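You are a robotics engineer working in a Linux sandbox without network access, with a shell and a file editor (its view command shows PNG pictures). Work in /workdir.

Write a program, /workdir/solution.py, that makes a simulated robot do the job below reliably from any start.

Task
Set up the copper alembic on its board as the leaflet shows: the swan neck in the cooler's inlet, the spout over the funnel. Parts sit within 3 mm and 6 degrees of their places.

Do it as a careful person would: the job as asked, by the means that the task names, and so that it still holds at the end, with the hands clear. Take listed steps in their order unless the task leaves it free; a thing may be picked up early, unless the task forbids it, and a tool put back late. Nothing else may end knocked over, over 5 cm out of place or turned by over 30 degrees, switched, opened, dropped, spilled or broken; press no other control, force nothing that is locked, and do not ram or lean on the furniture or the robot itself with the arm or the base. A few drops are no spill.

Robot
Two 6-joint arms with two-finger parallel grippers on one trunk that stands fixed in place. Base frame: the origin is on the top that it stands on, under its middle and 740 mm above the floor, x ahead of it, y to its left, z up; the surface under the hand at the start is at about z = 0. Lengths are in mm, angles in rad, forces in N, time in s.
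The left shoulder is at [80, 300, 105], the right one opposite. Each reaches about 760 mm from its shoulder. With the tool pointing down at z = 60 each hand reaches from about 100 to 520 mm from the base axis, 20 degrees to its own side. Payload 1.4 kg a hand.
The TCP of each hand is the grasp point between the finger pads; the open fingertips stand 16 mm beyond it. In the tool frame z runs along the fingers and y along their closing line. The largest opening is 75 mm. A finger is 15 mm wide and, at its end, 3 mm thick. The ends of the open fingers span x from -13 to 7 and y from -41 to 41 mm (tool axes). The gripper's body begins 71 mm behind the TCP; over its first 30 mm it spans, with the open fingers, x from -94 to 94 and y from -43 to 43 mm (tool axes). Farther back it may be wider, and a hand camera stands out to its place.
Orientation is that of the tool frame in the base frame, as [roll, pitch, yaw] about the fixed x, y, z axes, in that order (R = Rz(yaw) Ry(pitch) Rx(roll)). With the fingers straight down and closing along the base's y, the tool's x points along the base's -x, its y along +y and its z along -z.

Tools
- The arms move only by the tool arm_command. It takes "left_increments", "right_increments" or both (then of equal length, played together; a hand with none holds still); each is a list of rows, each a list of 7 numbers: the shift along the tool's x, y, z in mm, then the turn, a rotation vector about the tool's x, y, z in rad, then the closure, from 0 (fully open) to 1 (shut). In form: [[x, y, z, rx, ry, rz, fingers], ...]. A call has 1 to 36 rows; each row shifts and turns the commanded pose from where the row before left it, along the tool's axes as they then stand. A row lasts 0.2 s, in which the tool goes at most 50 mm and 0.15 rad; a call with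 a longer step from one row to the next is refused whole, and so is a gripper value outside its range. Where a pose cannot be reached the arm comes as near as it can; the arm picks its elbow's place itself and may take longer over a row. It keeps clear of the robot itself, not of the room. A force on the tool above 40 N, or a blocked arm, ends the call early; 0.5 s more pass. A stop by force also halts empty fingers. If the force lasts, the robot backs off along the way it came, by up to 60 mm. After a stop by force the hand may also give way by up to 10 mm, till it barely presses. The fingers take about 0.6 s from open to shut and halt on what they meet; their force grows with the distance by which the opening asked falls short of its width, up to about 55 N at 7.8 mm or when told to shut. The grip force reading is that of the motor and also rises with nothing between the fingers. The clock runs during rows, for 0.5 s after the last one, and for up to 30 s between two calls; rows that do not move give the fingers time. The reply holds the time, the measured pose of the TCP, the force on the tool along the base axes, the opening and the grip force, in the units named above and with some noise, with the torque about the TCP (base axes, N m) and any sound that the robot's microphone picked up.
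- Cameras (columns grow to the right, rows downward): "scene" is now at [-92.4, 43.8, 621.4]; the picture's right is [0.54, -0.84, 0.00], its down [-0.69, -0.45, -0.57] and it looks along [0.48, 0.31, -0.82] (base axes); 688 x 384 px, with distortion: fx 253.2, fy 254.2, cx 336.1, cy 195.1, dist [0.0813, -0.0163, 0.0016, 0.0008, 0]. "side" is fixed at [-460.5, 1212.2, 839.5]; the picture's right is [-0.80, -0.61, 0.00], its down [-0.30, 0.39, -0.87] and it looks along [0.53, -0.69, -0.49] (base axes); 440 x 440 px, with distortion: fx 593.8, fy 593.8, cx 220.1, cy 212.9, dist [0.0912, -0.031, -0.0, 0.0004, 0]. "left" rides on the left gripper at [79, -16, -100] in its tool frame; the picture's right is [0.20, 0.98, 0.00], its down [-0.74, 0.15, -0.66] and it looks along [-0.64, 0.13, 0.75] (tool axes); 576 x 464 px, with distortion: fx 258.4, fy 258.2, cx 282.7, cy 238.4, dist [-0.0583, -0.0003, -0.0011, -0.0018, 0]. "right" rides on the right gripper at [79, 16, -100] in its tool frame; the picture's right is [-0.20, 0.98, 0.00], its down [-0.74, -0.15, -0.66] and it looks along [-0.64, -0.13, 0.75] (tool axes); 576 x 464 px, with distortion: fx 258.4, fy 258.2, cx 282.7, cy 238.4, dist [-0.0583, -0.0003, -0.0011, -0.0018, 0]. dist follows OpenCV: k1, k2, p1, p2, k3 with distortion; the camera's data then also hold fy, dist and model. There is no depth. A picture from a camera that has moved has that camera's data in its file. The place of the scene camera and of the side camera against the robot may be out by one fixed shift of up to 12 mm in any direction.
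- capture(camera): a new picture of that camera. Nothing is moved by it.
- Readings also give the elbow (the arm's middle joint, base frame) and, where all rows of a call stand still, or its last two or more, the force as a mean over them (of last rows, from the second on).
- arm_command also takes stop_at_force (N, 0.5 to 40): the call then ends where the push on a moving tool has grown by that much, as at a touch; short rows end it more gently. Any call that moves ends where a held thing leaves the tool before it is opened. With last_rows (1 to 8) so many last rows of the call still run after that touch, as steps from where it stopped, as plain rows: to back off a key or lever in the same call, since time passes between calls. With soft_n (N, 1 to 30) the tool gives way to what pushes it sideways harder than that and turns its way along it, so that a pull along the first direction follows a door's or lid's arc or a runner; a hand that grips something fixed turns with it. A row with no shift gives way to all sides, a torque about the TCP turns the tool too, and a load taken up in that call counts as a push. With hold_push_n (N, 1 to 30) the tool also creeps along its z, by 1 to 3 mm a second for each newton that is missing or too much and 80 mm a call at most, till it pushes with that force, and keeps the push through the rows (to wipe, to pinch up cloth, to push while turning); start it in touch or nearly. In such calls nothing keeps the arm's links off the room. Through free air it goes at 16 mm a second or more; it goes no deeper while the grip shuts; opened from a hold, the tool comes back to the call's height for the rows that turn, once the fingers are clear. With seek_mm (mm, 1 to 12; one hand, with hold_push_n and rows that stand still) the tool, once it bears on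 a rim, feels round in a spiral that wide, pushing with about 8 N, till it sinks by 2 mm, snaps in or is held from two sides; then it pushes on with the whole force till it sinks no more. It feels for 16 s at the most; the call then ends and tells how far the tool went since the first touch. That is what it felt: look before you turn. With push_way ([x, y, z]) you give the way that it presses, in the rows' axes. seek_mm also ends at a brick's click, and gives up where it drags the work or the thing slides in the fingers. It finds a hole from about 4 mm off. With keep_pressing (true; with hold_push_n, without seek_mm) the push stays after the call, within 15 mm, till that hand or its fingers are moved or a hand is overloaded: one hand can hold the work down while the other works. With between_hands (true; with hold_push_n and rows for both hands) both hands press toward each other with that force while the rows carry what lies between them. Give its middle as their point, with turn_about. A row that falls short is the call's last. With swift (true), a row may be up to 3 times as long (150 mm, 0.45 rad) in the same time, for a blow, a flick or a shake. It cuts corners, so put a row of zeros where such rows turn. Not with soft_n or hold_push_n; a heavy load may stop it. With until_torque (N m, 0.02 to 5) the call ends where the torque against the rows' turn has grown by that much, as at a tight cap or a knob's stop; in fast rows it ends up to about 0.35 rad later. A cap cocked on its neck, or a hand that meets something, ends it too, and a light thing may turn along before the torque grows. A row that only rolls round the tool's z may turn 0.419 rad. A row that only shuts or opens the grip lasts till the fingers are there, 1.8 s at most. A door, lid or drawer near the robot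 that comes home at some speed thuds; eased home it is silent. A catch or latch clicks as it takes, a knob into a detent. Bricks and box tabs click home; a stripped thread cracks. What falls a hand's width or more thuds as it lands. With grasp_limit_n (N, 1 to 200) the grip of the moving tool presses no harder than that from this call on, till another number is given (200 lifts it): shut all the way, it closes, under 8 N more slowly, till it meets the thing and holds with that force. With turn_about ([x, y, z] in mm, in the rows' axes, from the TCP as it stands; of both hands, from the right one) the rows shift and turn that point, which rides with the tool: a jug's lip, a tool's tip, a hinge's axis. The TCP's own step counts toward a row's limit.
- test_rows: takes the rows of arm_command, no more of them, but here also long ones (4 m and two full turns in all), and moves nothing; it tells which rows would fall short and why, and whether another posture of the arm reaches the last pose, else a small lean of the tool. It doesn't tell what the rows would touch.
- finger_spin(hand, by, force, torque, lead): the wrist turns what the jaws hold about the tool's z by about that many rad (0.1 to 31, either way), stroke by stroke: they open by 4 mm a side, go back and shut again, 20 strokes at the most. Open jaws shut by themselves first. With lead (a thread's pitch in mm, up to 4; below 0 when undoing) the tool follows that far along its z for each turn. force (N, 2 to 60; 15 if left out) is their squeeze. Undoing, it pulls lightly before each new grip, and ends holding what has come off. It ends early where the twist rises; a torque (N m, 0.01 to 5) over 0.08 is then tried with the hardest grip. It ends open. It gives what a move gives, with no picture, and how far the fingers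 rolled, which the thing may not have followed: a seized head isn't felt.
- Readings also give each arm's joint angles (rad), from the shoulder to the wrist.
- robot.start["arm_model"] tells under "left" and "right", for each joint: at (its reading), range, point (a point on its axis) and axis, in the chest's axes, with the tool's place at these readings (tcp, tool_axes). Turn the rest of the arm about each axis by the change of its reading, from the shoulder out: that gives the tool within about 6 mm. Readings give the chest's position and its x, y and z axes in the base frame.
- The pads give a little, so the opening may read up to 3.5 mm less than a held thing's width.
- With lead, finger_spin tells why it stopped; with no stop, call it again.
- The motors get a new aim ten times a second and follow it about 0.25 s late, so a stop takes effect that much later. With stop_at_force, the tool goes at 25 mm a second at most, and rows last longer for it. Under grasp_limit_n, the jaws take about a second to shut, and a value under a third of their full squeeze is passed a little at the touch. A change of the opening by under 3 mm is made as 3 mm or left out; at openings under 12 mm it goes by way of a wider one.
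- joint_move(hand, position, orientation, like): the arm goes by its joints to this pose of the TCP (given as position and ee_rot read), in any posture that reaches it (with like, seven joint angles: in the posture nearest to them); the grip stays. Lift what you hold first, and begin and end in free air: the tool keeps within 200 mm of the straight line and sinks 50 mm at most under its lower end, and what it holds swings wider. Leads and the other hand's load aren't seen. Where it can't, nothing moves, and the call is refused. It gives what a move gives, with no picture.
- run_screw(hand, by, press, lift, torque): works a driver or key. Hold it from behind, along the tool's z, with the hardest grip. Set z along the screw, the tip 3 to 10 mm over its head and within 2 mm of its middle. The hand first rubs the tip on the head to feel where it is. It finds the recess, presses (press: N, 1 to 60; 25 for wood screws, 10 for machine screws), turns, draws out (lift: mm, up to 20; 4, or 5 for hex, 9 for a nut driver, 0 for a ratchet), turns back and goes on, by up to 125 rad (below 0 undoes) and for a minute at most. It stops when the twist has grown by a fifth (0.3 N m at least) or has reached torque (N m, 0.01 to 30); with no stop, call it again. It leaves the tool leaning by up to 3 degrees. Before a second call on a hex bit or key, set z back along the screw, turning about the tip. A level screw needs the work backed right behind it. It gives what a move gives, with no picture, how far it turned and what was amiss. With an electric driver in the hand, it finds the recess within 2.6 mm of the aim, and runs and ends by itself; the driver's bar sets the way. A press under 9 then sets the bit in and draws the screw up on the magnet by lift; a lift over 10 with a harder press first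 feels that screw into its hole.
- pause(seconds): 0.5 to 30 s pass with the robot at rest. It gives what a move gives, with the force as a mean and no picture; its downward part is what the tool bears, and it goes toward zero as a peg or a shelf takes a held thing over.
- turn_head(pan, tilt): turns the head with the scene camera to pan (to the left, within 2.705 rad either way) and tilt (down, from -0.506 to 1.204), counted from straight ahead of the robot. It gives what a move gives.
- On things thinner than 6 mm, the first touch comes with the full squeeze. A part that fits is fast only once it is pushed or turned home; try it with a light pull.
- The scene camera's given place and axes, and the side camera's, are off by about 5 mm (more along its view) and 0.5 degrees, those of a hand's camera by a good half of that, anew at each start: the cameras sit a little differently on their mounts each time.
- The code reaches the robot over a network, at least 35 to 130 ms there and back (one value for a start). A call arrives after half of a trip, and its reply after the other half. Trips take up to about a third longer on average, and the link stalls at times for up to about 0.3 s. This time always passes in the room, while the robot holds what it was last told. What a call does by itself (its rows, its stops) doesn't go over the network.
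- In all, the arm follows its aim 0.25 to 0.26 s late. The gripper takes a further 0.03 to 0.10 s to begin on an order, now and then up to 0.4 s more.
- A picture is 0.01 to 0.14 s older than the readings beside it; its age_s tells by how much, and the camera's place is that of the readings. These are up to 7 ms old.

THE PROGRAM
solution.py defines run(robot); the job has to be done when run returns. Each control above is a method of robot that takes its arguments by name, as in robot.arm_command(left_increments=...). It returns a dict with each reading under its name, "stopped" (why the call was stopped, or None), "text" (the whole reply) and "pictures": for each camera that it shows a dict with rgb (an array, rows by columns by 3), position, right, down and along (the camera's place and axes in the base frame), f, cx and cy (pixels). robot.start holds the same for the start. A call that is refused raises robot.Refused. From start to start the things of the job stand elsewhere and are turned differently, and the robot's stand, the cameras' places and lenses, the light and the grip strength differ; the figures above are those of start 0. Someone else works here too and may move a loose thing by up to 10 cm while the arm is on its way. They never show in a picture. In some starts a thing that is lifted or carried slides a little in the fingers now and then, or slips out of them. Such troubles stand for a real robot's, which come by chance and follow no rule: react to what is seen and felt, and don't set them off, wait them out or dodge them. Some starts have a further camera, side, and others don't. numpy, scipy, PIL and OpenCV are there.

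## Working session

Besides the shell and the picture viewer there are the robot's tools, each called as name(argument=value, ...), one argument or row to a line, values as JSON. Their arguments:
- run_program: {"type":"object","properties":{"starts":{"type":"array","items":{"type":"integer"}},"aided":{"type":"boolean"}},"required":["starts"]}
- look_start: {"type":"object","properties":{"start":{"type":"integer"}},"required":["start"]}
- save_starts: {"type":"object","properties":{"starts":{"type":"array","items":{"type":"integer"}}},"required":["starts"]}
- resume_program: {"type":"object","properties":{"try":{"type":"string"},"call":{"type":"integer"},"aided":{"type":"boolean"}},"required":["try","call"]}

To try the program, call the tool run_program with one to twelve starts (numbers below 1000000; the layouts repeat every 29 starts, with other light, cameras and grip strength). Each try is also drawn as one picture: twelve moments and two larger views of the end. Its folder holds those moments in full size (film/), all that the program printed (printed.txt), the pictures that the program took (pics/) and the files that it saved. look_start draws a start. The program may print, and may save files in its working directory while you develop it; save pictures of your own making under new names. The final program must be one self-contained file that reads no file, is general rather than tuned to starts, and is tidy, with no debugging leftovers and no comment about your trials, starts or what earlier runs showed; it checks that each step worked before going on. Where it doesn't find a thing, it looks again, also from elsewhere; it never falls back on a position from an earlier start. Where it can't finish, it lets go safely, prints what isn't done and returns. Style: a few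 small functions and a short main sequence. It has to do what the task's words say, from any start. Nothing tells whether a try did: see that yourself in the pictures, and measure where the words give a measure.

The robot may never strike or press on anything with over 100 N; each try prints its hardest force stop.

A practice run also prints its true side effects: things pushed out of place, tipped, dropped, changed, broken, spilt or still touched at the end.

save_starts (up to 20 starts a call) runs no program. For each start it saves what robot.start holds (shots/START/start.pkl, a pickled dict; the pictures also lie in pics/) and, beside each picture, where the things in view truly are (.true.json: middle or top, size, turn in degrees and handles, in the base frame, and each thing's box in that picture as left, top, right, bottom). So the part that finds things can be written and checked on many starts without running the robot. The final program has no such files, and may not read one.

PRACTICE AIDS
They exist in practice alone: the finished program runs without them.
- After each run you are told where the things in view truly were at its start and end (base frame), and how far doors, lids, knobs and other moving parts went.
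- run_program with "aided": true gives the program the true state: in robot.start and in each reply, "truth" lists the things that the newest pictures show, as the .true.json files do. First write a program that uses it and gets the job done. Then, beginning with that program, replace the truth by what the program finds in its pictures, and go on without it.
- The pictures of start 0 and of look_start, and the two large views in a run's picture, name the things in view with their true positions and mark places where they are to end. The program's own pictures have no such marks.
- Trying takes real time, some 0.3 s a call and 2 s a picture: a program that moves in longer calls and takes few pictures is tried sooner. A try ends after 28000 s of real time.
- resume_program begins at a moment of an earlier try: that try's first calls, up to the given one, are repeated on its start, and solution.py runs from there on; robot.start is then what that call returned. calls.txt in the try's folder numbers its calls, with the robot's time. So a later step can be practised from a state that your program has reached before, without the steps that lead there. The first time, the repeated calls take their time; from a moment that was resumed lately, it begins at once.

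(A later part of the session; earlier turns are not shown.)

```bash
cd /workdir; cat src/10_plan.py src/11_handle.py
```

```text
# ---------------------------------------------------------------- choosing a grasp

TILTS, ALL_TILTS, TURNS = np.radians(np.r_[-35:42:7, 42:63:3.5, 63:99:7]), np.radians(np.r_[-180:180:10]), 36
PAD = np.array([-2.5, 0, 3])


@dataclass
class Plan:
    """An arm, its grip and grasp, and the part's turn about its own axis at the goal. The goal is the seat, unless there is
    a spot: a pose on the table, or in the air if the other hand then takes the part over."""
    merit: float
    arm: Arm
    grip: Grip
    grasp: np.ndarray
    turn: float = 0.
    spot: np.ndarray = None
    then: 'Plan' = None


def seat_of(bench, thing):
    """A part's place: on its support as that stands, drawn a little toward its true place, and turned as the board is."""
    board, kind, true = bench.pose(bench.things['board']), thing.kind, np.zeros(3)
    position = apply(bench.pose(bench.things[kind.support]), kind.seat)
    while kind.support:
        true, kind = true + kind.seat, KINDS[kind.support]
    pull = (apply(board, true) - position) * (1, 1, 0)
    return pose(board[:3, :3], position + unit(pull) * min(norm(pull), .5))


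class Grasps:
    """An arm's poses in a part's frame, a row for each grip and tilt and a column for each turn about the part's axis."""

    def __init__(self, bench, arm, thing, grips, poses):
        self.bench, self.arm, self.thing, self.grips = bench, arm, thing, grips
        self.poses = spin('z', np.arange(TURNS) * 2 * np.pi / TURNS) @ np.array(poses)[:, None]
        self.free, self.steps = np.ones(self.poses.shape[:2], bool), range(0, TURNS, TURNS // (thing.kind.symmetry or TURNS))

    @classmethod
    def possible(cls, bench, arm, thing, fallen=False):
        """All grasps that the part's own shape leaves room for. Of the usual ones, a turn points straight to the seat."""
        seat, kind = seat_of(bench, thing), thing.kind
        straight = spin('z', 0 if fallen else arm.bearing(seat[:3, 3]) - heading(seat))
        ways = product(kind.grips + kind.holds, ALL_TILTS, (0, 6)) if fallen else product(kind.grips, TILTS, (0,))
        rows = [(grip, straight @ shift(0, grip.y, grip.z) @ spin('x', grip.roll) @ aim(0., tilt) @ shift(*-PAD - (0, 0, shallow)))
                for grip, tilt, shallow in ways]
        grasps = cls(bench, arm, thing, *zip(*rows))
        for grip, poses, free in zip(grasps.grips, grasps.poses, grasps.free):
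            poses = poses[:TURNS if kind.symmetry else 1]
            pads = [(x, side * grip.width / 2, z) for side in (1, -1) for x, z in ((-2.5, -4), (-2.5, 3), (1, 11), (-9, 3), (6, 3))]
            free &= thing.body.distance(apply(poses, pads)).reshape(-1, 2, 5).min(2).max(1) < 3
            for width, back in ((grip.width + 8, 0), (grip.opening, 0), (grip.opening, 14), (grip.opening, 28)):
                balls = hand_balls(arm.hand, round(width))
                free &= (thing.body.distance(apply(poses @ shift(z=-back), balls[:, :3]), 36) - balls[:, 3]).min(-1) > 1
        return grasps

    def merits(self, T, rise, standoff):
        """How good each grasp is for taking or leaving the part at pose T; 0 if it is impossible."""
        tools, obstacles, merit = T @ self.poses, self.bench.bodies(self.thing), np.zeros(self.free.shape)
        q = self.arm.tool.readings(np.array([tools, tools @ shift(z=-standoff), shift(z=rise) @ tools]))
        room, (least_room, least_gap) = slack(q).min(0), (.015, .5) if self.arm.load is self.thing else (.04, 2)
        for grip in set(self.grips):
            good = self.free & (room > least_room) & np.array([[other is grip] for other in self.grips])
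            if good.any():
                gap = self.arm.clearance(q[:, good].reshape(-1, 6), obstacles, grip.opening).reshape(3, -1)
                gap = np.min([gap[0], gap[1] - 2, gap[2] - 2], axis=0)
                awkward = .5 * np.abs(lean(tools[good] @ spin('y', np.pi)) - .45) + .15 * norm(q[0, good, 4:] - (np.pi / 2, 0))
                ease = (gap > least_gap) * np.clip(gap / 22, 0, 1) * np.minimum(room[good] / .3, 1)
                merit[good] = grip.merit * np.sqrt(ease) * np.exp(-awkward)
        for shunned in self.arm.shunned:
            merit *= 1 - .85 * np.exp(-(norm(q[0] - shunned) / .4) ** 2)
        return merit

    def turned(self, merit):
        """The merits for each turn that the part's symmetry leaves free."""
        return np.array([np.roll(merit, -step, -1) for step in self.steps])

    def pairing(self, taking, leaving, spot=None):
        """The grasp that serves best at both ends."""
        merit = np.sqrt(taking * self.turned(leaving))
        step, row, column = np.unravel_index(merit.argmax(), merit.shape)
        return Plan(merit.max(), self.arm, self.grips[row], self.poses[row, column], self.steps[step] * 2 * np.pi / TURNS, spot)

    def draw(self, merit, count):
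        """Grasps drawn by lot, the better the likelier: their merits, grips and poses."""
        rows, columns = np.divmod(RANDOM.choice(merit.size, count, p=merit.ravel() / merit.sum()), TURNS)
        return merit[rows, columns], np.array(self.grips)[rows], self.poses[rows, columns]


def spare_spots(bench, thing):
    """Poses in which a part could stand free on the table, between the other things."""
    spread = [bench.pose(other)[1, 3] for other in bench.known() if other.kind.support] + [-250, 100]
    x, y = RANDOM.uniform(140, 480, 300), RANDOM.uniform(min(spread), max(spread), 300)
    poses = np.array([shift(*spot) for spot in zip(x, y)]) @ spin('z', RANDOM.uniform(-np.pi, np.pi, 300)) @ thing.kind.stances[0]
    shadow = apply(poses, thing.body.skin) * (1, 1, 0) + (0, 0, 15)
    return list(poses[gaps(shadow, np.zeros(1), bench.bodies(thing) + TRUNK, -np.inf) > 28])


def hands_gap(arm, poses, stages, other, other_width):
    """The gap between a hand at these poses in the other's frame and that hand, over some (opening, way back) stages."""
    obstacles = [(hand_body(other.hand), np.eye(4)), (fingers(other_width), np.eye(4))]
    balls = np.vstack([hand_balls(arm.hand, round(width)) - (0, 0, back, 0) for width, back in stages])
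    return gaps(apply(poses, balls[:, :3]), balls[:, 3], obstacles, -np.inf)


def meetings(giving, giving_merit, taking, taking_merit, pairs=2000, count=20000):
    """Plans by which one hand holds a part up and the other takes it over."""
    giver, taker, things = giving.arm, taking.arm, giving.bench.bodies(giving.thing)
    (merit, grips, grasps), (next_merit, next_grips, next_grasps) = giving.draw(giving_merit, pairs), taking.draw(taking_merit, pairs)
    apart, gap = inv(grasps) @ next_grasps, np.zeros(pairs)
    for grip, next_grip in product(set(grips), set(next_grips)):
        these = (grips == grip) & (next_grips == next_grip)
        coming = [(next_grip.opening, STANDOFF), (next_grip.opening, 20), (next_grip.opening, 0), (next_grip.width, 0)]
        going = [(grip.width + PARTING, 0), (grip.width + PARTING, RETREAT)]
        gap[these] = np.minimum(hands_gap(taker, apart[these], coming, giver, grip.width),
                                hands_gap(giver, inv(apart[these]), going, taker, next_grip.width))
    if gap.max() < 4:
        return
    pair = RANDOM.choice(np.flatnonzero(gap >= 4), count)
    tools = aim(-SIDE[giver.hand] * RANDOM.uniform(0, 1.8, count), RANDOM.uniform(.1, 2, count)) @ spin('z', RANDOM.uniform(-2, 2, count))
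    tools[:, :3, 3] = RANDOM.uniform((200, -150, 150), (420, 150, 360), (count, 3))
    q = giver.tool.readings(tools[:, None] @ [shift(), shift(z=-RETREAT)])
    next_q = taker.tool.readings((tools @ apart[pair])[:, None] @ [shift(), shift(z=-20), shift(z=-STANDOFF)])
    room = np.minimum(slack(q).min(1), slack(next_q).min(1))
    merit = np.sqrt(merit * next_merit * np.clip(gap / 12, 0, 1))[pair] * (room > .1) * np.clip(room / .3, 0, 1)
    for i in np.argsort(-merit)[:min(200, np.count_nonzero(merit))]:
        grip, grasp, onward = grips[pair[i]], grasps[pair[i]], Plan(0., taker, next_grips[pair[i]], next_grasps[pair[i]])
        if (taker.clearance(next_q[i], giver.bodies(q[i, 0], grip.width), onward.grip.opening).min() > 3
                and giver.clearance(q[i], things, grip.width, (giving.thing.body, inv(grasp))).min() > MARGIN
                and taker.clearance(next_q[i], things, onward.grip.opening).min() > MARGIN):
            yield Plan(.4 * merit[i], giver, grip, grasp, 0., tools[i] @ inv(grasp), onward)


def plan_carry(bench, thing, spots=()):
    """The best way to bring a part to its seat, or else to a spot or to the other hand, from where there is a good way."""
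    def rated(choices, *where):
        return [grasps.merits(*where) for grasps in choices]

    def best(choices, taking, leaving, spot=None):
        return max((grasps.pairing(*ends, spot) for grasps, *ends in zip(choices, taking, leaving)), key=lambda plan: plan.merit)

    holder, goal = bench.holder(thing), (seat_of(bench, thing), thing.kind.depth + 7, RETREAT)
    now = later = [Grasps.possible(bench, arm, thing) for arm in bench.arms]
    if holder:
        now = [Grasps(bench, holder, thing, [holder.grip], [inv(thing.place.local())])]
    elif has_fallen(bench.pose(thing)):
        now = [Grasps.possible(bench, arm, thing, fallen=True) for arm in bench.arms]
    here, seat = [np.eye(1, TURNS)] if holder else rated(now, bench.pose(thing), thing.kind.depth + 14, STANDOFF), rated(later, *goal)
    plan = best(now, here, seat if now is later else rated(now, *goal))
    enough = (.17 if holder else .44) * (np.max(here) * np.max(seat)) ** .25
    for spot in [*spots, *spare_spots(bench, thing)[:30 if holder or now is later else 4]] if thing.kind.stances else ():
        if plan.merit >= enough:
            break
        there = rated(later, spot, 30, STANDOFF)
        first = best(now, here, there if now is later else rated(now, spot, 30, RETREAT), spot)
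        first.merit = .55 * np.sqrt(first.merit * best(later, there, seat).merit)
        plan = max(plan, first, key=lambda plan: plan.merit)
    for giving, merit in zip(now, here):
        other = giving.arm is bench.arms[0]
        onward = np.maximum(later[other].turned(seat[other]).max(0), .1 * later[other].free * np.max(seat, axis=(0, 2))[:, None])
        if plan.merit < enough / 2 and merit.any() and onward.any():
            plan = max([plan, *islice(meetings(giving, merit, later[other], onward), 1)], key=lambda plan: plan.merit)
    if not plan.merit:
        raise NoWay(f'no grasp brings the {thing.name} to its place')
    return plan
# ---------------------------------------------------------------- taking a part and setting it down

def approach(bench, thing, plan):
    """Brings the open fingers round a part, looking at it on the way."""
    arm, planned, giver = plan.arm, bench.pose(thing), bench.holder(thing)

    def tool(back):
        return bench.pose(thing) @ plan.grasp @ shift(z=-back)

    arm.set_fingers(plan.grip.opening)
    farther = arm.tool.readings(np.array([tool(STANDOFF + extra) for extra in (20, 40, 60)]))
    free = (slack(farther) > .08) & (arm.clearance(farther, bench.obstacles(arm)) > 12)
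    arm.travel(arm.tool.readings(tool(STANDOFF + 20 * free.cumprod().sum())))
    bench.review(planned[:3, 3])
    arm.make_sure_of(tool(0))
    for back in (STANDOFF, 20, 0)[not free[0]:]:
        bench.look([giver, arm] if giver else [arm], [thing])
        if norm(apply(bench.pose(thing), thing.body.middle) - apply(planned, thing.body.middle)) > 12:
            raise Trouble(f'the {thing.name} needs another grasp')
        arm.glide(tool(back), 7)
        arm.settle(tool(back), .8 + back / 20, [PAD])


def take(bench, thing, plan):
    """Grips a part and lifts it, or has the other hand let go of it."""
    arm, pad, giver = plan.arm, shift(*PAD), bench.holder(thing)
    with arm.trying(bench.pose(thing) @ plan.grasp):
        approach(bench, thing, plan)
        offset = to_twist(inv(arm.pose @ pad) @ bench.pose(thing) @ plan.grasp @ pad) * (1, 0, 1, 0, 1, 1)
        if norm(offset[:3]) > 5:
            raise Blocked('the fingers did not get there')
        arm.set_fingers(0, grasp_limit_n=thing.kind.squeeze)
        if abs(arm.width + 1 - plan.grip.width) > 4.5:
            arm.set_fingers(plan.grip.opening)
            raise Missing(thing)
    arm.load, arm.grip, thing.origin = thing, plan.grip, thing.origin if giver else bench.pose(thing)
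    thing.put(bench.estimate, arm.tool, pad @ to_pose(offset) @ inv(plan.grasp @ pad), HELD, SLIDING, plan.grasp @ pad)
    if giver:
        giver.release()
    else:
        arm.glide(shift(z=thing.kind.depth + 14) @ arm.pose, 5)
    bench.look([arm], [thing])


class Landing:
    """A held part on its way down to its seat, or to a spot on the table."""

    def __init__(self, bench, plan):
        self.bench, self.plan, self.arm, self.thing = bench, plan, plan.arm, plan.arm.load
        self.support = bench.things[self.thing.kind.support] if plan.spot is None else None
        self.depth, self.watchers, self.stalls = self.thing.kind.depth, [self.arm], 0

    def goal(self):
        return (seat_of(self.bench, self.thing) if self.support else self.plan.spot) @ spin('z', self.plan.turn)

    def tool(self, height):
        return shift(z=height) @ self.goal() @ inv(self.thing.place.local())

    def feet(self):
        return apply(self.thing.place.local(), self.thing.kind.feet)

    def offset(self):
        """How far the part's feet are to the side of their places, and how high above them."""
        error = apply(self.arm.pose, self.feet()) - apply(self.tool(0), self.feet())
        return norm(error[:, :2]).max(), error[:, 2].mean()

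    def look(self):
        below = [self.bench.things['board'], self.support] if self.support else []
        self.bench.look(self.watchers, [*dict.fromkeys(below), self.thing])

    def call_watcher(self):
        """Has the other hand's camera look on from the side, if it can get there."""
        watcher, body, T = self.bench.other(self.arm), self.thing.body, shift(z=self.depth) @ self.goal()
        lows = [skin[skin[:, 2] < self.depth + 14] for skin in (shape.skin(4) for shape in body.shapes)]
        points = apply(T, np.vstack([RANDOM.choice(low, 24) for low in lows if len(low)]))
        own_way = unit(self.arm.camera.chain(self.bench.state())[0][:3, 3] - points.mean(0))
        stops = self.arm.tool.readings(np.array([self.tool(0), self.tool(0) @ shift(z=-RETREAT)]))
        with suppress(NoWay):
            self.bench.view(watcher, points, 130 + np.ptp(points, axis=0).max() / 2, [own_way], [self.thing, self.support],
                            [(body, T)] + [part for q in stops for part in self.arm.bodies(q)])
            self.watchers.append(watcher)

    def lower(self, target):
        """Goes down to this height in short steps. If it is held up before, it eases off, and presses a little harder next time."""
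        height, lag, limit = self.offset()[1], 0., self.arm.give + 1.5 * self.stalls
        while height > target + .4 and lag < limit:
            step = min(height - target, 2.5 if height > self.depth - 3 else 5)
            self.arm.glide(shift(z=-step) @ between(self.arm.pose, self.tool(height), 2)[0], 2)
            lag, height = max(0, .9 * lag + step - height + self.offset()[1]), self.offset()[1]
        if lag >= limit:
            self.arm.glide(shift(z=lag / 2) @ self.arm.pose)
            self.stalls = min(self.stalls + 1, 3)

    def steer(self):
        """Lines the part up over its place by sight and lowers it in."""
        for attempt in range(10):
            self.look()
            side, height = self.offset()
            allowed = 6 if self.goal()[2, 3] < 3 else .7 + attempt / 10 if height > self.depth - 2 else 3.5
            if height > self.depth + 8 or side > allowed:
                self.arm.settle(self.tool(self.depth + 4), .4, self.feet())
            elif height > 3:
                self.lower(1.5)
            else:
                return self.arm.settle(self.tool(.6), .4, self.feet())
        raise Trouble(f'the {self.thing.name} does not go in')

    def let_go(self):
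        bench, arm, thing = self.bench, self.arm, self.thing
        local = inv(bench.pose(self.support)) @ bench.pose(thing) if self.support else bench.pose(thing)
        thing.put(bench.estimate, self.support, shift(z=-min(self.offset()[1], 4)) @ local, 2 * SEATED, SEATED)
        arm.release()


def set_down(bench, plan):
    landing = Landing(bench, plan)
    with plan.arm.trying(landing.tool(0)):
        plan.arm.travel(plan.arm.over(landing.tool(landing.depth + 7)))
        plan.arm.make_sure_of(landing.tool(0))
        if landing.support:
            landing.call_watcher()
        landing.steer()
    landing.let_go()
    landing.look()


def hand_over(bench, plan):
    thing, T = plan.arm.load, plan.spot @ plan.grasp
    with plan.arm.trying(T):
        plan.arm.travel(plan.arm.tool.readings(T))
    bench.look([plan.arm], [thing])
    take(bench, thing, plan.then)


def back_off(bench, arm):
    """Gets a hand out of a tight place: straight up with a load, else along its fingers."""
    load = arm.load and (arm.load.body, arm.load.place.local())
    if arm.clearance(arm.q[None], bench.obstacles(arm, arm.load), load=load) < 8:
        with suppress(Trouble):
            arm.glide(shift(z=arm.load.kind.depth + 7) @ arm.pose if load else arm.pose @ shift(z=-RETREAT), 5)
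```

```bash
cd /workdir; cat src/12_task.py src/07_arm.py
```

```text
# ---------------------------------------------------------------- the job

SEARCH_ORDER = ('other kit', 'pot', 'helmet rest', 'glass rest', 'tripod', 'pillar', 'helmet', 'cooler', 'column', 'sieve',
                'bottle', 'funnel', 'thermometer', 'burner')
OVER_LEAFLET, OVER_PARTS, ATTEMPTS = 270., 160., 14


def park(bench, loaded=True):
    """Raises the hands out of the way, or only the empty ones."""
    for arm in sorted(bench.arms, key=lambda arm: arm.load is not None) * 2:
        if norm(arm.q - PARKED) > .15 and (loaded or not arm.load):
            with suppress(NoWay, Blocked):
                arm.travel(PARKED)


def head_shots(bench):
    return [bench.head_shot(pan) for pan in (-.5, .5, 0)]


def add_hand_shot(bench, shots, arms, spot, reach):
    """Adds a picture of the table round a spot, from a new side, by the first free arm that can take it."""
    board, earlier = bench.things['board'], [shot.pose[:3, 3] - spot for shot in shots]
    for arm in (arm for arm in arms if not arm.load):
        with suppress(NoWay, Blocked):
            bench.view(arm, spokes(90, 40) * 90 + (*spot[:2], 30), reach, [unit(way) for way in earlier if norm(way) < 500], bench.known())
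            shots.append(bench.shoot(arm))
            if arm.width > OPENING - 1:
                bench.learn_mount(arm, shots[-1])
            if board.place:
                bench.sight(shots[-1], board)
            return


def add_hand_shots(bench, shots, arms, spots, reach):
    """Adds pictures of these spots, keeping the hands above all that has yet to be found."""
    bench.floor = OVER_PARTS if all(thing.place for thing in bench.things.values() if thing.kind.facing) else OVER_LEAFLET
    try:
        for spot in spots:
            add_hand_shot(bench, shots, arms, spot, reach)
        park(bench)
    finally:
        bench.floor = 0.


def seek(bench, thing, shots, extra=6):
    """Finds a thing in the shots, and adds so many closer ones at most while they leave doubt. Tells whether it was found."""
    for attempt in range(1 + extra):
        search = Search(bench, thing, shots)
        guess = search.best()
        if guess.evidence > 60 * .75 ** attempt:
            search.accept(guess)
            return True
        if attempt < extra:
            spot = guess.T[:3, 3] if guess.fits and attempt != 3 else search.least_seen()
            add_hand_shots(bench, shots, bench.arms[::1 if spot[1] > 0 else -1], [spot], 220)
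    return False


def survey(bench):
    """Raises the hands, finds the board, calibrates both arms on it, and finds everything else."""
    for arm in bench.arms:
        arm.travel(np.r_[arm.q[0], PARKED[1:]])
    park(bench)
    shots, board = head_shots(bench), bench.things['board']
    if not seek(bench, board, shots):
        raise Missing(board)
    seek(bench, bench.things['leaflet'], shots)
    seek(bench, bench.things['other kit'], shots, 0)
    for arm in bench.arms:
        add_hand_shots(bench, shots, [arm], [bench.pose(board)[:3, 3]] * 2, 290)
    for side in (1, -1):
        add_hand_shots(bench, shots, bench.arms[::side], [(x, bench.pose(board)[1, 3] + 330 * side, 0) for x in (170, 420)], 300)
    for name in SEARCH_ORDER:
        seek(bench, bench.things[name], shots)


def on_support(bench, thing):
    return thing.place is not None and thing.place.parent is bench.things[thing.kind.support]


def seated(bench, thing):
    if not on_support(bench, thing):
        return False
    error = inv(seat_of(bench, thing)) @ bench.pose(thing)
    turn = wrap(heading(error), 2 * np.pi / thing.kind.symmetry) if thing.kind.symmetry else 0
    return norm(error[:3, 3]) < 2.5 and max(lean(error), abs(turn)) < .08


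def find_again(bench, thing):
    """Looks for a thing that has moved or fallen, and for the parts that fell with it."""
    thing.dropped |= thing.installed
    seek(bench, thing, head_shots(bench))
    if thing.installed and not on_support(bench, thing):
        thing.installed = False
        for other in [other for other in bench.known() if other.place.parent is thing]:
            find_again(bench, other)


def recover(bench, trouble):
    """Clears the hands after something went wrong, and looks for what is missing."""
    lost = [trouble.thing] if isinstance(trouble, Missing) and not bench.holder(trouble.thing) else []
    for arm in sorted(bench.arms, key=lambda arm: arm.load is not None):
        if arm.load:
            arm.set_fingers(0)
        if arm.load and arm.width < 3:
            lost.append(arm.load)
            arm.load.place, arm.load.dropped, arm.load = None, True, None
        back_off(bench, arm)
    park(bench, loaded=bool(lost))
    for thing in lost:
        find_again(bench, thing)


def put_back(bench, but=None):
    """Sets a held part down where it came from."""
    for arm in bench.arms:
        if arm.load and arm.load is not but:
            set_down(bench, Plan(0., arm, None, None, spot=arm.load.origin))


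def advance(bench, thing):
    """Takes a part unless it is held, and brings it to its seat, to a spare spot or into the other hand."""
    if not thing.place:
        raise Missing(thing)
    first = None
    if not bench.holder(thing):
        bench.review(bench.pose(thing)[:3, 3])
        first = plan_carry(bench, thing)
        take(bench, thing, first)
    plan = plan_carry(bench, thing, [first.spot] if first and first.spot is not None and not first.then else [])
    if first and first.spot is None and plan.spot is not None:
        first.arm.shunned.append(first.arm.tool.readings(seat_of(bench, thing) @ spin('z', first.turn) @ first.grasp))
    (hand_over if plan.then else set_down)(bench, plan)
    park(bench, loaded=False)


def work_on(bench, thing):
    """Makes one attempt at seating a part, and clears up after what goes wrong."""
    if thing.attempts == ATTEMPTS:
        raise Trouble(f'the {thing.name} could not be seated')
    for arm in bench.arms if not thing.attempts else ():
        arm.shunned.clear()
    thing.attempts += 1
    try:
        put_back(bench, but=thing)
        advance(bench, thing)
    except Trouble as trouble:
        print(f'{thing.name}: {trouble}')
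        with suppress(Blocked):
            recover(bench, trouble)
    thing.installed = seated(bench, thing)


def parts_left(bench):
    return [bench.things[name] for name in ORDER if not bench.things[name].installed]


def run(robot):
    bench = Bench(robot)
    try:
        survey(bench)
        while parts_left(bench):
            work_on(bench, parts_left(bench)[0])
        print('The alembic is set up.')
    except Trouble as trouble:
        print(f'Stopped: {trouble}. Not in place:', ', '.join(thing.name for thing in parts_left(bench)))
    with suppress(Trouble):
        put_back(bench)
    park(bench)
# ---------------------------------------------------------------- moving an arm

MARGIN, STANDOFF, RETREAT, PARTING = 24., 45., 26., 16.


class Blocked(Trouble):
    """The arm was stopped."""


class NoWay(Trouble):
    """There is no free way for the arm."""


def gaps(points, radii, obstacles, table=0.):
    """The least gap between each row of balls and the table or the (body, pose) pairs, up to 40."""
    gap = np.minimum(points[..., 2] - radii - table, 40)
    reach = np.broadcast_to(radii, gap.shape)
    for body, T in obstacles:
        near = norm(points - apply(T, body.middle)) - reach < body.radius + 40
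        if near.any():
            gap[near] = np.minimum(gap[near], body.distance(apply(inv(T), points[near]), 40 + radii.max()) - reach[near])
    return gap.min(-1)


class Arm:
    """Poses are true poses of the tool over the table, as far as the estimate knows them; q are joint readings."""

    def __init__(self, bench, hand):
        self.bench, self.hand, self.tool = bench, hand, Tool(bench.estimate, hand)
        mount = inv(self.reading) @ Picture(bench.robot.start['pictures'][hand]).given
        self.camera = Place(bench.estimate, self.tool, mount, [3] * 3 + [.005] * 3)
        self.closure, self.load, self.grip, self.shunned = 0., None, None, []

    @property
    def reading(self):
        turn = Rotation.from_euler('xyz', self.bench.readings[self.hand + '_ee_rot'])
        return pose(turn.as_matrix(), self.bench.readings[self.hand + '_position'])

    @property
    def q(self):
        return joint_angles(self.hand, self.reading)

    @property
    def pose(self):
        return self.tool.frames(self.q)[5]

    @property
    def width(self):
        return float(self.bench.readings[self.hand + '_width'])

    @property
    def give(self):
        """How far the joints' friction alone may leave the tool behind its command."""
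        return 2 + norm(self.reading[:2, 3] - (60, 300 * SIDE[self.hand])) / 130

    def bearing(self, point):
        return np.arctan2(point[1] - 300 * SIDE[self.hand], point[0] - 60)

    def play(self, start, poses, **options):
        """Steps the command through poses given as they read, counted from `start`."""
        rows = [[*to_twist(inv(A) @ B).tolist(), self.closure] for A, B in zip([start, *poses], poses)]
        for i in range(0, len(rows), 36):
            self.bench.order('arm_command', **{self.hand + '_increments': rows[i:i + 36]}, **options)
            if self.bench.readings['stopped'] or 'out of reach' in self.bench.readings['text']:
                raise Blocked(self.bench.readings['stopped'] or 'the arm fell short')

    def as_read(self, T):
        q = self.tool.readings(T)
        if slack(q) < -.02:
            raise NoWay('out of reach')
        return links(self.hand, q)[5]

    def make_sure_of(self, T):
        """Raises unless the robot says that it can go straight to a pose."""
        row = [*to_twist(inv(self.reading) @ self.as_read(T)).tolist(), self.closure]
        if 'fall short' in self.bench.robot.test_rows(**{self.hand + '_increments': [row]})['text']:
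            raise NoWay('the arm cannot take that pose')

    def make_room(self, T):
        """Has the other arm, if it is idle, turn as far aside as this one needs at a pose."""
        other, balls = self.bench.other(self), self.balls(self.tool.readings(T), OPENING)
        stands = [other.q] + [np.r_[turn, PARKED[1:]] for turn in (0, -.7, -1.4)]
        room = [min(MARGIN + 8, *(gaps(*part, other.bodies(q), -np.inf) for part in balls)) for q in stands]
        if np.argmax(room) and not other.load:
            other.travel(stands[np.argmax(room)])

    @contextmanager
    def trying(self, T):
        """Makes room for a pose, and shuns the postures near it from now on if what is tried there goes wrong."""
        self.shunned.append(self.tool.readings(T))
        self.make_room(T)
        yield
        self.shunned.pop()

    def glide(self, T, step=10., gain=1.):
        """Goes straight to a pose, or this share of the way."""
        start = self.reading
        way = to_twist(inv(start) @ self.as_read(T)) * gain
        self.play(start, between(start, start @ to_pose(way), 1 + int(max(norm(way[:3]) / step, norm(way[3:]) / .06))))

    def settle(self, T, tolerance, points):
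        """Corrects the joints' friction until these points of the tool are where T has them, or something holds it back."""
        strain = np.zeros(3)
        for _ in range(12):
            before = apply(self.pose, points)
            error = apply(T, points) - before
            miss = norm(error * (1, 1, .5)).max()
            if norm(strain) > 1.5 * self.give or (miss < tolerance and norm(to_twist(inv(self.pose) @ T)[3:]) < .015):
                return
            gain = 1 if miss > 6 else .7
            self.glide(T, 6, gain)
            strain += (gain * error + before - apply(self.pose, points)).mean(0)

    def over(self, T):
        """Joint readings well above a pose; the tool leans if the wrist cannot keep it as it is."""
        q = self.tool.readings(np.array([shift(z=height) @ T for height in (25, 15, 5, 0)]))
        q[:, 3] = np.clip(q[:, 3], q[:, 3] - .12, HIGHEST[3] - .04)
        return q[np.argmax(slack(q) > .03)]

    def set_fingers(self, width, **options):
        self.closure = float(np.clip(1 - width / OPENING, 0, 1))
        self.play(np.eye(4), [np.eye(4)] * 3, **options)

    def release(self):
        """Opens the fingers a little and draws them back."""
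        self.set_fingers(min(OPENING, self.width + PARTING))
        self.load = None
        self.glide(self.pose @ shift(z=-RETREAT), 6)

    def balls(self, q, width):
        """The centres and radii of balls that cover the arm, and of those that cover the hand."""
        frames, hand = self.tool.frames(q), hand_balls(self.hand, round(width))
        arm = np.concatenate([apply(frames[link], balls[:, :3]) for link, balls in ARM_BALLS.items()], -2)
        return (arm, np.concatenate([balls[:, 3] for balls in ARM_BALLS.values()])), (apply(frames[5], hand[:, :3]), hand[:, 3])

    def clearance(self, q, obstacles, width=None, load=None):
        """The least gap at each row of joint readings; a load is a (body, pose in the hand) pair."""
        (arm, hand), frames = self.balls(q, self.width if width is None else width), self.tool.frames(q)
        gap = np.min([gaps(*arm, obstacles + TRUNK[:1]), gaps(*hand, obstacles + TRUNK + GUARDS, self.bench.floor),
                      gaps(apply(inv(frames[1]), hand[0]), hand[1], [(ARM_GUARD, shift())], -np.inf)], axis=0)
        if load:
            points = apply(frames[5] @ load[1], load[0].skin)
            gap = np.minimum(gap, gaps(points, np.zeros(1), obstacles + TRUNK))
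        return gap

    def bodies(self, q, width=None):
        """The arm at these joint readings as (body, pose) pairs."""
        frames, width = self.tool.frames(q), round(width or self.width)
        line = [frames[1][:3, 3], frames[2][:3, 3], apply(frames[2], (-62, 0, 0)), frames[3][:3, 3], frames[4][:3, 3]]
        wrist = [apply(frames[3], (-62, 0, 74)), frames[4][:3, 3]]
        return [(Body(Pipe('dark', 50, line), Pipe('dark', 64, line[1:3]), Pipe('dark', 44, wrist)), shift()),
                (hand_body(self.hand), frames[5]), (fingers(width), frames[5])]

    def route(self, goal):
        """Joint readings between which the way is straight and free."""
        start, obstacles = self.q, self.bench.obstacles(self, self.load)
        load = self.load and (self.load.body, self.load.place.local())
        ends = np.array([start, goal])
        room = self.clearance(ends, obstacles, load=load)
        if room[1] < -3:
            raise NoWay('the place is taken')

        def upright(q):
            return (self.tool.frames(q)[5] @ load[1])[:, 2, 2] if load else np.ones(len(q))

        def free(a, b):
            q = np.linspace(a, b, 2 + int(np.abs(b - a).max() / .03))
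            needed = np.minimum(MARGIN, (room - 3 + 50 * norm((q[:, None] - ends)[..., :3])).min(1))
            return (slack(q).min() > min(.1, slack(ends).min() - .01) and upright(q).min() > upright(ends).min() - .2
                    and (self.clearance(q, obstacles, load=load) > needed).all())

        return shortened(connection(start, goal, free), free)

    def travel(self, goal):
        """Goes to joint readings by a free way."""
        way = self.route(goal)
        for a, b in zip(way, way[1:]):
            fine = links(self.hand, np.linspace(a, b, 21))[5]
            steps = np.array([to_twist(inv(A) @ B) for A, B in zip(fine, fine[1:])]) * 20
            count = 2 + int(max(norm(steps[:, :3]).max() / 36, norm(steps[:, 3:]).max() / .11))
            share = np.r_[.25, 1:count, count - .25, count] / count
            self.play(self.reading, links(self.hand, a + np.outer(share, b - a))[5])
            if norm(self.reading[:3, 3] - fine[-1, :3, 3]) > 2 * MARGIN:
                raise Blocked('the arm fell short')


def connection(start, goal, free):
    """Grows a tree of free ways from either end until they meet."""
    if free(start, goal):
        return [start, goal]
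    trees = [[start]], [[goal]]
    for attempt in range(1200):
        if attempt % 2:
            smaller = min(trees, key=len)
            middle, reach = smaller[RANDOM.integers(len(smaller))][-1], .25
        else:
            middle, reach = start + np.clip(RANDOM.uniform(-.3, 1.3), 0, 1) * (goal - start), min(.6, .15 + attempt / 200)
        via = middle + (RANDOM.normal(size=6) - (0, .8, .5, -.8, 0, 0)) * RANDOM.uniform(.03, reach)
        if not free(via, via):
            continue
        nearest = [sorted(tree, key=lambda way: norm(way[-1] - via))[:3] for tree in trees]
        ways = [next((way for way in near if free(way[-1], via)), None) for near in nearest]
        if all(ways):
            return ways[0] + [via] + ways[1][::-1]
        for tree, way in zip(trees, ways):
            tree += [way + [via]] if way else []
    raise NoWay('no free way')


def shortened(way, free):
    for i in range(len(way) - 2, 0, -1):
        if free(way[i - 1], way[i + 1]):
            del way[i]
    return way
```

```bash
cd /workdir; cat src/03_parts.py src/05b_colour.py; cat dev/ft.py dev/at.py dev/watch.py
```

```text
# ---------------------------------------------------------------- the things of the job

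@dataclass(frozen=True)
class Grip:
    """Where the pads meet a part: their middle in its frame, the width there, and the opening to come with."""
    y: float
    z: float
    width: float
    opening: float = 75.
    merit: float = 1.
    roll: float = 0.                # the closing line's angle to the level


@dataclass(eq=False)
class Kind:
    """What is known of a thing beforehand."""
    body: Body
    symmetry: int = 1               # how many turns about the upright look the same; 0 if it is round
    support: str = None             # the thing on which it is to sit,
    seat: tuple = None              # where on that,
    depth: float = 0.               # and how deep it enters there
    grips: tuple = ()
    squeeze: float = 40.
    holds: tuple = ()               # further grips for when it has fallen over
    stances: tuple = (shift(),)     # the poses in which it can rest on the table
    feet: tuple = ((0, 0, 0),)      # the points that have to meet their places
    home: tuple = None              # the rest in which it is kept, and its pose there
    facing: bool = False            # whether it always faces the robot
    stray: float = 600.             # how far to the side of the board it is looked for
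    twins: int = 1                  # how many turns only its details tell apart
    mirrors: bool = False           # whether it mirrors the table, so that its edges are faint

    @cached_property
    def fallen(self):
        """The poses in which it comes to rest on its side or head."""
        skin = np.vstack([shape.skin(2) for shape in self.body.shapes])
        poses = spin('y', np.radians(np.c_[0:181:1.5])) @ self.turns(120 // (self.symmetry or 1))
        lowest = (poses[..., 2, :3] @ skin[ConvexHull(skin).vertices].T).min(-1)
        height = poses[..., 2, :3] @ skin.mean(0) - lowest
        stable = height == minimum_filter(height, 11, mode=('nearest', 'wrap'))
        stable[:15], stable[-1, 1:] = False, False
        return tuple(shift(z=-z) @ T for z, T in zip(lowest[stable], poses[stable]))

    def turns(self, count):
        """So many turns about its axis that its symmetry tells apart."""
        return spin('z', np.arange(count) * 2 * np.pi / count / self.symmetry if self.symmetry else np.zeros(1))


def turned(tone, *numbers):
    return Lathe(tone, np.reshape(numbers, (-1, 2)))


BOARD_TOP = 23.
ANY = 'blue brass copper dark grey wood'
LEGS = [(42 * np.cos(angle), 42 * np.sin(angle)) for angle in np.radians([30, 150, 270])]
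HOLES = [(-70, 20, 26, 8), (75, 20, 12.3, 14), (75, -37, 21, 8)] + [(x - 70, y + 20, 4.2, 12) for x, y in LEGS]
STEPS = [Block('table', box((x - 8, x + 8), ys, (0, z))) for x in (0, 65)
         for ys, z in (((-93, -57), 160), ((-57, -7), 122), ((-7, 43), 84), ((43, 93), 46))]
PEGS = [Pipe('table', 3, [(x, y, z), (x, y, z + 21)]) for x in (0, 65) for y, z in ((-75, 160), (-32, 122))]
PHIALS = [Pipe(ANY, radius, [(x, y, low), (x, y, high)]) for x in (-185, -123, -61) for y in (0, 60, 120, 180)
          for radius, low, high in ((13.7, 3, 46), (9.8, 60, 74))]
TRAY = Block('copper wood', box((-203, 13), (230, 522), (0, 20.5)))
CARD = [(x + thickness, y, z) for x, z in ((-96, 0), (39, 265)) for thickness in (0, 3) for y in (-210, 210)]

KINDS = {
    'board': Kind(Body(Block('wood', box((-135, 135), (-75, 75), (0, BOARD_TOP)), HOLES)), twins=2),
    'leaflet': Kind(Body(Block('grey', CARD)), facing=True, stray=250),
    'other kit': Kind(Body(*STEPS, *PEGS, *PHIALS, TRAY, Block('table', np.add(CARD, (170, 370, 0)))), facing=True, stray=750),
    'helmet rest': Kind(Body(Block('wood', box((-80, 80), (-33, 33), (0, 40)))), 2),
    'glass rest': Kind(Body(Block('wood', box((-55, 55), (-25, 25), (0, 40)))), 2),
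    'burner': Kind(
        Body(turned('grey', 0, 0, 23.4, 0, 24.9, 1.5, 24.9, 26.1, 21.4, 31.6, 18.3, 33.6, 8.9, 36.3, 8.9, 42.2, 3.1, 44.7, 3.1, 50.5, 1.9, 52.2, 0, 52.2)),
        0, 'board', (-70, 20, 15), 8, (Grip(0, 28, 50, 70), Grip(0, 28, 50, 61, .5), Grip(0, 52, 18, 32, .25)),
        holds=(Grip(0, 14, 50, 70),), mirrors=True),
    'tripod': Kind(
        Body(turned('dark', 33.2, 76, 33.2, 72.2, 46.8, 72.2, 46.8, 80, 33.2, 80, 33.2, 76),
             *[Pipe('dark grey', 3.3, [(x, y, 2), (x, y, 72)]) for x, y in LEGS]),
        3, 'board', (-70, 20, 11), 12, (Grip(39, 77, 16, 42), Grip(-39, 77, 16, 42)), 60,
        (Grip(41, 76, 8, 36, .6, np.pi / 2), Grip(-42, 35, 6.6, 36, .4)), feet=[(x, y, 0) for x, y in LEGS], twins=24),
    'pot': Kind(
        Body(turned('copper', 0, 0, 28, 0, 31.4, 3.1, 31.4, 8.1, 41.8, 8.1, 45.5, 14, 49.1, 24, 50.4, 30, 50.2, 36, 49.2, 42, 47.7, 48,
                    44.8, 53, 41.6, 58, 36.1, 64.6, 27.8, 70.2, 27.8, 91.8, 25.5, 91.8, 25.5, 10, 0, 10)),
        0, 'tripod', (0, 0, 72), 8, (Grip(0, 90, 55),), holds=(Grip(0, 82, 55), Grip(0, 0, 63, merit=.5))),
    'sieve': Kind(
        Body(turned('brass', 0, 0, 20.8, 0, 23.6, 3, 23.6, 16, 27.5, 16, 27.5, 19, 2.9, 19, 2.9, 30, 6.8, 30, 6.8, 41, 5.4, 42, 0, 42)),
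        0, 'pot', (0, 0, 76), 16, (Grip(0, 39.5, 14, 44),), holds=(Grip(0, 14, 55, merit=.6),)),
    'column': Kind(
        Body(turned('copper', 23.2, 40, 23.2, 12, 29, 12, 29, 0, 32.4, 0, 32.4, 16, 25.9, 22, 25.9, 62.2, 23.2, 62.2, 23.2, 40)),
        0, 'pot', (0, 0, 83), 12, (Grip(0, 50, 52),), holds=(Grip(0, 36, 52), Grip(0, 10, 65, merit=.5))),
    'pillar': Kind(
        Body(turned('wood copper brass', 0, 0, 10.3, 0, 11.7, 1.5, 11.7, 14.5, 15.8, 14.5, 15.8, 22.6, 10.9, 33.4, 12.8, 58, 11, 83.7, 16, 92, 16, 104, 0, 104),
             turned('brass', 0, 103.5, 7.9, 103.5, 7.9, 114.5, 6.4, 116, 0, 116)),
        0, 'board', (75, 20, 9), 14, (Grip(0, 102, 32, 62),), holds=(Grip(0, 58, 25, 55),), home=('helmet rest', shift(55, 0, 26))),
    'bottle': Kind(
        Body(turned('blue dark', 0, 0, 19.8, 0, 19.8, 37.2, 8.9, 49.3, 8.9, 59.7, 6.1, 59.7, 6.1, 30, 0, 30)),
        0, 'board', (75, -37, 15), 8, (Grip(0, 32, 40, 68), Grip(0, 32, 40, 53, .5), Grip(0, 61, 18, 32, .3)),
        holds=(Grip(0, 18, 40, 68),)),
    'funnel': Kind(
        Body(turned('grey', 0, 0, 2.3, 0, 4.1, 1.6, 4.1, 20.5, 9, 20.5, 9, 23.7, 19.2, 36.7, 19.2, 44.2, 17.2, 44.2, 17.2, 37, 2, 23.5, 0, 23.5)),
        0, 'bottle', (0, 0, 40), 20, (Grip(0, 44, 38, 64),), 20, (Grip(0, 39, 38, 64), Grip(0, 6, 8.2, 36, .6)), (),
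        home=('glass rest', shift(30, 0, 20))),
    'cooler': Kind(
        Body(turned('copper', 0, 0, 29.4, 0, 29.4, 80.2, 26.4, 80.2, 26.4, 14, 0, 14),
             turned('brass', 0, 82.4, 9, 82.4, 9, 100.3, 7, 100.3, 7, 85, 0, 85),
             Pipe('brass', 2.5, [(0, -28, 28.5), (0, -54.5, 24.5), (0, -57.3, 20), (0, -57.3, 10)])),
        1, 'pillar', (0, 0, 104), 12, (Grip(0, 64, 58),), holds=(Grip(0, 40, 58),), twins=60),
    'helmet': Kind(
        Body(turned('copper', 0, 4, 19, 4, 21.3, 5.8, 21.3, 14, 26.8, 14, 26.8, 17.8, 28.8, 28, 26, 39.6, 20.6, 46, 14.9, 51.6, 10.3, 54.1,
                    10.3, 66, 6.4, 66, 6.4, 10, 0, 10),
             Pipe('copper wood', 3.8, [(20, 0, 35.1), (41, 0, 54.3), (49, 0, 59.3), (58, 0, 59.8), (131, 0, 38.4), (139, 0, 33.9),
                                       (143.9, 0, 27), (145.3, 0, 21.6), (145.3, 0, -10)])),
        1, 'column', (0, 0, 48), 14, (Grip(0, 33, 57), Grip(0, 70, 21, 44)), holds=(Grip(0, 24, 57), Grip(0, 61, 21, 44, .6)),
        stances=(shift(z=-1.8) @ spin('y', -.104), shift(z=19.6) @ spin('y', .045)),
        feet=[(0, 0, 0), (145, 0, -13)], home=('helmet rest', shift(-45, 0, 26) @ spin('z', .436))),
    'thermometer': Kind(
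        Body(turned('grey', 0, 45, 3.7, 45, 3.7, 97, 2, 100, 0, 100),
             turned('copper', 0, 0, 1.6, 0, 2.9, 1, 2.9, 20, 4.9, 20, 6.2, 21.3, 6.2, 32, 8.9, 32, 8.9, 46, 0, 46)),
        0, 'helmet', (0, 0, 34), 32, (Grip(0, 51, 18, 44), Grip(0, 68, 7.4, 40), Grip(0, 92, 7.4, 36, .3)), 15,
        (Grip(0, 40, 18, 44),), (), home=('glass rest', shift(30, 0, 8))),
}
ORDER = ('burner', 'tripod', 'pot', 'sieve', 'column', 'pillar', 'bottle', 'funnel', 'cooler', 'helmet', 'thermometer')
# ---------------------------------------------------------------- telling things by their colours

# Red and blue against green, and brightness, as logarithms relative to the table top: (mean, spread).
TONES = {'table': ((0, 0, -.08), (.03, .05, .3)), 'wood': ((.13, -.08, -.3), (.05, .08, .3)),
         'copper': ((.5, -.25, -.85), (.2, .2, .6)), 'brass': ((.12, -.38, -.35), (.05, .14, .3)),
         'grey': ((-.07, .21, -.05), (.04, .07, .25)), 'dark': ((-.06, .2, -1.1), (.04, .12, .4)),
         'blue': ((-.25, .7, -1.2), (.12, .25, .5))}
CELL = 5.
FIELD = np.stack(np.meshgrid(np.arange(-20, 720, CELL), np.arange(-820, 1300, CELL), [0.], indexing='ij'), -1)[:, :, 0]


@cache
def probes(body):
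    """(points, tones) pairs: a body should show its own tones, or at least not the table, which should show round it."""
    random, inside = np.random.default_rng(0), []
    for shape in body.shapes:
        skin = shape.skin(4)
        inside += [(point, shape.tone) for point in random.choice(skin, int(len(skin) ** .5)) if shape.tone != 'table']
    points, tones = zip(*inside[::1 + len(inside) // 130])
    around = random.choice(points, 1500) + random.normal(size=(1500, 3)) * 12
    around = around[(np.abs(body.distance(around) - 13) < 5) & (around[:, 2] > 0)][:60]
    return (points, tones), (points[::2], [ANY] * len(points[::2])), (around, ['table'] * len(around))


class Colours:
    """How likely it is that each pixel of a shot has each tone.
    What known bodies cover counts as table, and so does the wood of those on which a thing may lie."""

    def __init__(self, shot, known, grounds=()):
        self.picture, self.covered = shot.picture, shot.picture.covered(known)
        red, green, blue = np.moveaxis(np.log(shot.picture.image + 8), -1, 0)
        colours, table = np.dstack([red - green, blue - green, green]), apply(inv(shot.pose), FIELD[20:110:2, 70:280:2])
        columns, rows = shot.picture.project(table[shot.picture.shows(table)]).astype(int).T
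        bare = colours[rows, columns][~self.covered[rows, columns]]
        colours = colours - np.median(bare if len(bare) > 30 else colours.reshape(-1, 3), axis=0)
        odds = np.array([(1 + np.square(colours - mean) @ (.1 / width ** 2)) ** -6.5 / width.prod()
                         for mean, width in np.float32(list(TONES.values()))])
        self.maps = {tone: np.where(self.covered, tone == 'table', odd).astype('f4') for tone, odd in zip(TONES, odds / (odds.sum(0) + .2))}
        ground = self.maps['wood'] * shot.picture.covered(grounds)
        self.maps['table'], self.maps['wood'] = self.maps['table'] + ground, self.maps['wood'] - ground

    def image(self, tones):
        return sum(map(self.maps.get, tones.split()))

    def share(self, body, T):
        """How much of a body at pose T, in the camera's frame, shows its own tones."""
        points, tones = probes(body)[0]
        pixels = np.clip(self.picture.project(apply(T, points)).round().astype(int), 0, self.picture.size - 1)
        alike = [sum(self.maps[name][row, column] for name in tone.split())
                 for (column, row), tone in zip(pixels, tones) if not self.covered[row, column]]
        return (sum(alike) + 1) / (len(alike) + 2)
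"""offline test of the finder on logged surveys"""
import sys; sys.path.insert(0,'/workdir/dev')
from rep import *
import sol
TR=pickle.load(open('/workdir/truth.pkl','rb'))
def err(kind,A,B):
    m=kind.body.middle*(kind.symmetry==1 and kind.twins==1);d=apply(A,m)-apply(B,m)
    return norm(d),(np.degrees(wrap(heading(A)-heading(B),2*np.pi/kind.symmetry)) if kind.symmetry else 0)
def go(run,verbose=(),tags=('board','over')):
    st,log=pickle.load(open(f'/workdir/runs/{run}/log.pkl','rb'));f=Fake(st);b=Bench(f);shots=[];truth=true_poses(st['truth']);arms={a.hand:a for a in b.arms};out=[];t00=time.time()
    def one(n):
        t=b.things[n];G=[];w=Search.weigh
        def spy(s,g): r=w(s,g);G.append(r);return r
        Search.weigh=spy;S=Search(b,t,shots);g=S.best();ok=g.evidence>10;ok and S.accept(g);Search.weigh=w
        if n not in ('board','leaflet','other kit') and 'W' not in truth:
            W=b.pose(b.things['board'])@inv(truth['board']);truth.update({k:W@v for k,v in truth.items()});truth['W']=W
        if n not in truth: out.append(f'{n}:?{max([g.evidence for g in G],default=0):.0f}');return
        e=err(t.kind,b.pose(t),truth[n]) if ok else (999,0);good=[g.evidence for g in G if err(t.kind,g.T,truth[n])[0]<15 and (abs(err(t.kind,g.T,truth[n])[1])<12 or t.kind.twins>1)];bad=[g.evidence for g in G if err(t.kind,g.T,truth[n])[0]>40]
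        flag='!!' if e[0]>(9 if 'W' in truth else 25) or abs(e[1])>8 else ''
        out.append(f"{flag}{n[:6]}:{e[0]:.0f}{'/%.0f'%e[1] if t.kind.symmetry else ''}({g.evidence:.0f}|{max(good,default=0):.0f},{max(bad,default=0):.0f})")
        if n in verbose: print(n,[(*map(round,err(t.kind,g.T,truth[n])),round(g.evidence)) for g in G])
    for tag,cam,r in log: 
        if tag in ('survey',)+tags: truth.update(true_poses(r.get('truth')))
    for i,(tag,cam,r) in enumerate(log):
        if i>2 and tag not in tags: break
        b.readings=f.now=r;b.moment=None;shots.append(b.shoot(arms.get(cam)))
        if i==2: one('board');one('leaflet');one('other kit')
        if cam in arms:
            b.learn_mount(arms[cam],shots[-1]);s=b.sight(shots[-1],b.things['board']);out.append({True:'+',False:'-',None:'0'}[s])
    for n in SEARCH_ORDER:
        one(n)
    print(run,*out,'%.0fs'%(time.time()-t00),__import__('resource').getrusage(0).ru_maxrss//1024,'MB',flush=True);return b,shots,truth
if __name__=='__main__':
    for run in sys.argv[1:]:
        if run[0].isdigit(): go(run,[a.replace('_',' ') for a in sys.argv[1:]],('board',) if 'B' in sys.argv else ('board','over'))
"""helpers: a bench at a logged picture, things at their true poses"""
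import sys; sys.path.insert(0,'/workdir/dev')
from rep import *
LOGS={}
def load(run):
    if run not in LOGS: LOGS.clear();LOGS[run]=pickle.load(open(f'/workdir/runs/{run}/log.pkl','rb'))
    st,log=LOGS[run];last=st
    for t,c,r in log[::-1]:
        if 'left_ee_rot' in r: last=r
        else: r.update({k:v for k,v in last.items() if k.startswith(('left_','right_'))})
    return LOGS[run]
import gc
def at(run,i):
    gc.collect()
    st,log=load(run);f=Fake(st);b=Bench(f);truth=true_poses(st.get('truth'))
    for t,c,r in log[:i+1]: truth.update(true_poses(r.get('truth')))
    for n,T in truth.items(): b.things[n].put(b.estimate,None,T,STANDING,STANDING)
    b.readings=f.now=log[i][2];arm={a.hand:a for a in b.arms}.get(log[i][1])
    return b,b.shoot(arm)
# dev-only helpers
import pickle,time
np.set_printoptions(suppress=True,linewidth=200,precision=1)
TRUE={'still board':'board','spirit burner':'burner','burner tripod':'tripod','copper pot':'pot','herb sieve':'sieve','herb column':'column','cooler pillar':'pillar','receiver bottle':'bottle','small funnel':'funnel','coil cooler':'cooler','swan neck helmet':'helmet','still thermometer':'thermometer','leaflet':'leaflet','helmet rest':'helmet rest','glass rest':'glass rest'}
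MIDDLE={'cooler':(0,-15.8,50),'helmet':(60,0,26.5)}
def true_poses(truth):
    out={}
    for t in truth or ():
        n=TRUE.get(t['name'])
        if t['name']=='stepped side' and t['tilt']==0: out['other kit']=shift(430,t['centre'][1])
        if n is None or n in out: continue
        if n=='leaflet' and t['centre'][1]>560: continue
        m=MIDDLE.get(n,(0,0,t['size'][2]/2))
        T=shift(*t['centre'])@spin('z',np.radians(t['yaw']))@spin('y',-np.radians(t['tilt'])*(n=='helmet'))@shift(*-np.array(m,float))
        if t['tilt']==0: T[2,3]=t['foot_top_z'][0]+13*(n=='helmet')
        out[n]=T@spin('z',np.pi/2) if n=='leaflet' else T
    return out
class Spy:
    """wraps the robot; logs pictures and keeps the newest truth"""
    def __init__(s,robot): s.r=robot; s.start=robot.start; s.Refused=robot.Refused; s.log=[]; s.last=dict(robot.start); s.truth=true_poses(robot.start.get('truth')); s.tag=''; s.calls=0
    def __getattr__(s,name):
        def call(**k):
            r=getattr(s.r,name)(**k); s.calls+=1
            if r.get('truth'): s.truth.update(true_poses(r['truth']))
            if name=='capture': s.log.append((s.tag,k['camera'],{a:b for a,b in {**s.last,**r}.items() if a not in('text','arm_model')}))
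            elif name=='test_rows':
                if 'fall short' in r['text']: print('   [%d test]'%s.calls,r['text'][30:260])
            else:
                s.last=r;odd=[l for l in r['text'].split('\n') if not l.startswith(('clock','left_','right_','chest','head','truth','left joints','right joints'))]
                if odd and any(odd): print('   [%d %s]'%(s.calls,s.tag),' | '.join(odd)[:260])
            return r
        return call
    def save(s): pickle.dump((s.start,s.log),open('log.pkl','wb'))

import traceback
def show(T): return to_twist(T)*(1,1,1,57.3,57.3,57.3)
TRACE=[]
def note(*a): TRACE.append(' '.join(map(str,a)))
def hook(owner,name,before=None,after=None):
    f=owner[name] if isinstance(owner,dict) else getattr(owner,name)
    def g(*a,**k):
        if before: before(*a)
        r=f(*a,**k)
        if after: after(r,*a)
        return r
    owner.__setitem__(name,g) if isinstance(owner,dict) else setattr(owner,name,g)
_run=run
def run(robot):
    spy=Spy(robot);G=globals();t0=time.time();spy.tag='survey'
    def tag(s): spy.tag=s;note('--',s,'call',spy.calls,'pic',len(spy.log))
    hook(G,'take',lambda b,t,p:(tag('take '+t.name),note('   plan',p.arm.hand,'merit %.2f tilt %.0f'%(p.merit,np.degrees(lean(p.grasp@spin('y',np.pi)))),p.grip,p.spot is not None)))
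    hook(G,'set_down',lambda b,p:(tag('put '+p.arm.load.name),note('   plan merit %.2f'%p.merit,p.spot is not None)))
    hook(G,'recover',lambda b,t:tag('recover %s'%t))
    hook(G,'seek',lambda b,t,*a:tag('seek '+t.name))
    hook(G,'hand_over',lambda b,p:(tag('handover '+p.arm.load.name),note('   plan merit %.2f'%p.merit,p.spot[:3,3])))
    hook(Bench,'loosen',lambda b,shot,t,slip,turn=None:(slip>1 or turn is not None) and note('      loosen',t.name,slip,'' if turn is None else 'turn %.0f'%np.degrees(heading(turn)),'pic',len(spy.log)))
    hook(Search,'best',None,lambda g,s:note('   guess %.0f'%g.evidence,None if g.T is None else show(g.T)[[0,1,2,5]],'on',g.parent and g.parent.name))
    hook(Landing,'look',None,lambda r,s:s.arm.load and note('   side %.2f height %.2f'%s.offset(),len(s.watchers)))
    hook(Landing,'let_go',lambda s:note('   release side %.2f height %.2f'%s.offset(),'force',s.bench.readings[s.arm.hand+'_wrist_force']))
    def matched(r,b,shot,t,slip=1):
        if r[0].count>20 and (r[0].quality<.42 or slip>1): note('      weak',t.name,'%d %.2f'%(r[0].count,r[0].quality),'slip',slip,'pic',len(spy.log))
    hook(Bench,'match',None,matched)
    def done(r,b,t):
        tr=spy.truth;t.installed and note('   DONE',t.name,'est',show(inv(seat_of(b,t))@b.pose(t))[:5],'true',(inv(tr['board'])@tr[t.name])[:3,3] if t.name in tr and 'board' in tr else '','%.0fs'%(time.time()-t0),'unknowns',b.estimate.used)
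    hook(G,'work_on',None,done)
    try: _run(spy)
    except Exception: print(traceback.format_exc()[-900:])
    finally:
        print('calls',spy.calls,'pics',len(spy.log),'%.0fs'%(time.time()-t0));open('trace.txt','w').write('\n'.join(TRACE)+'\n');spy.save()
```

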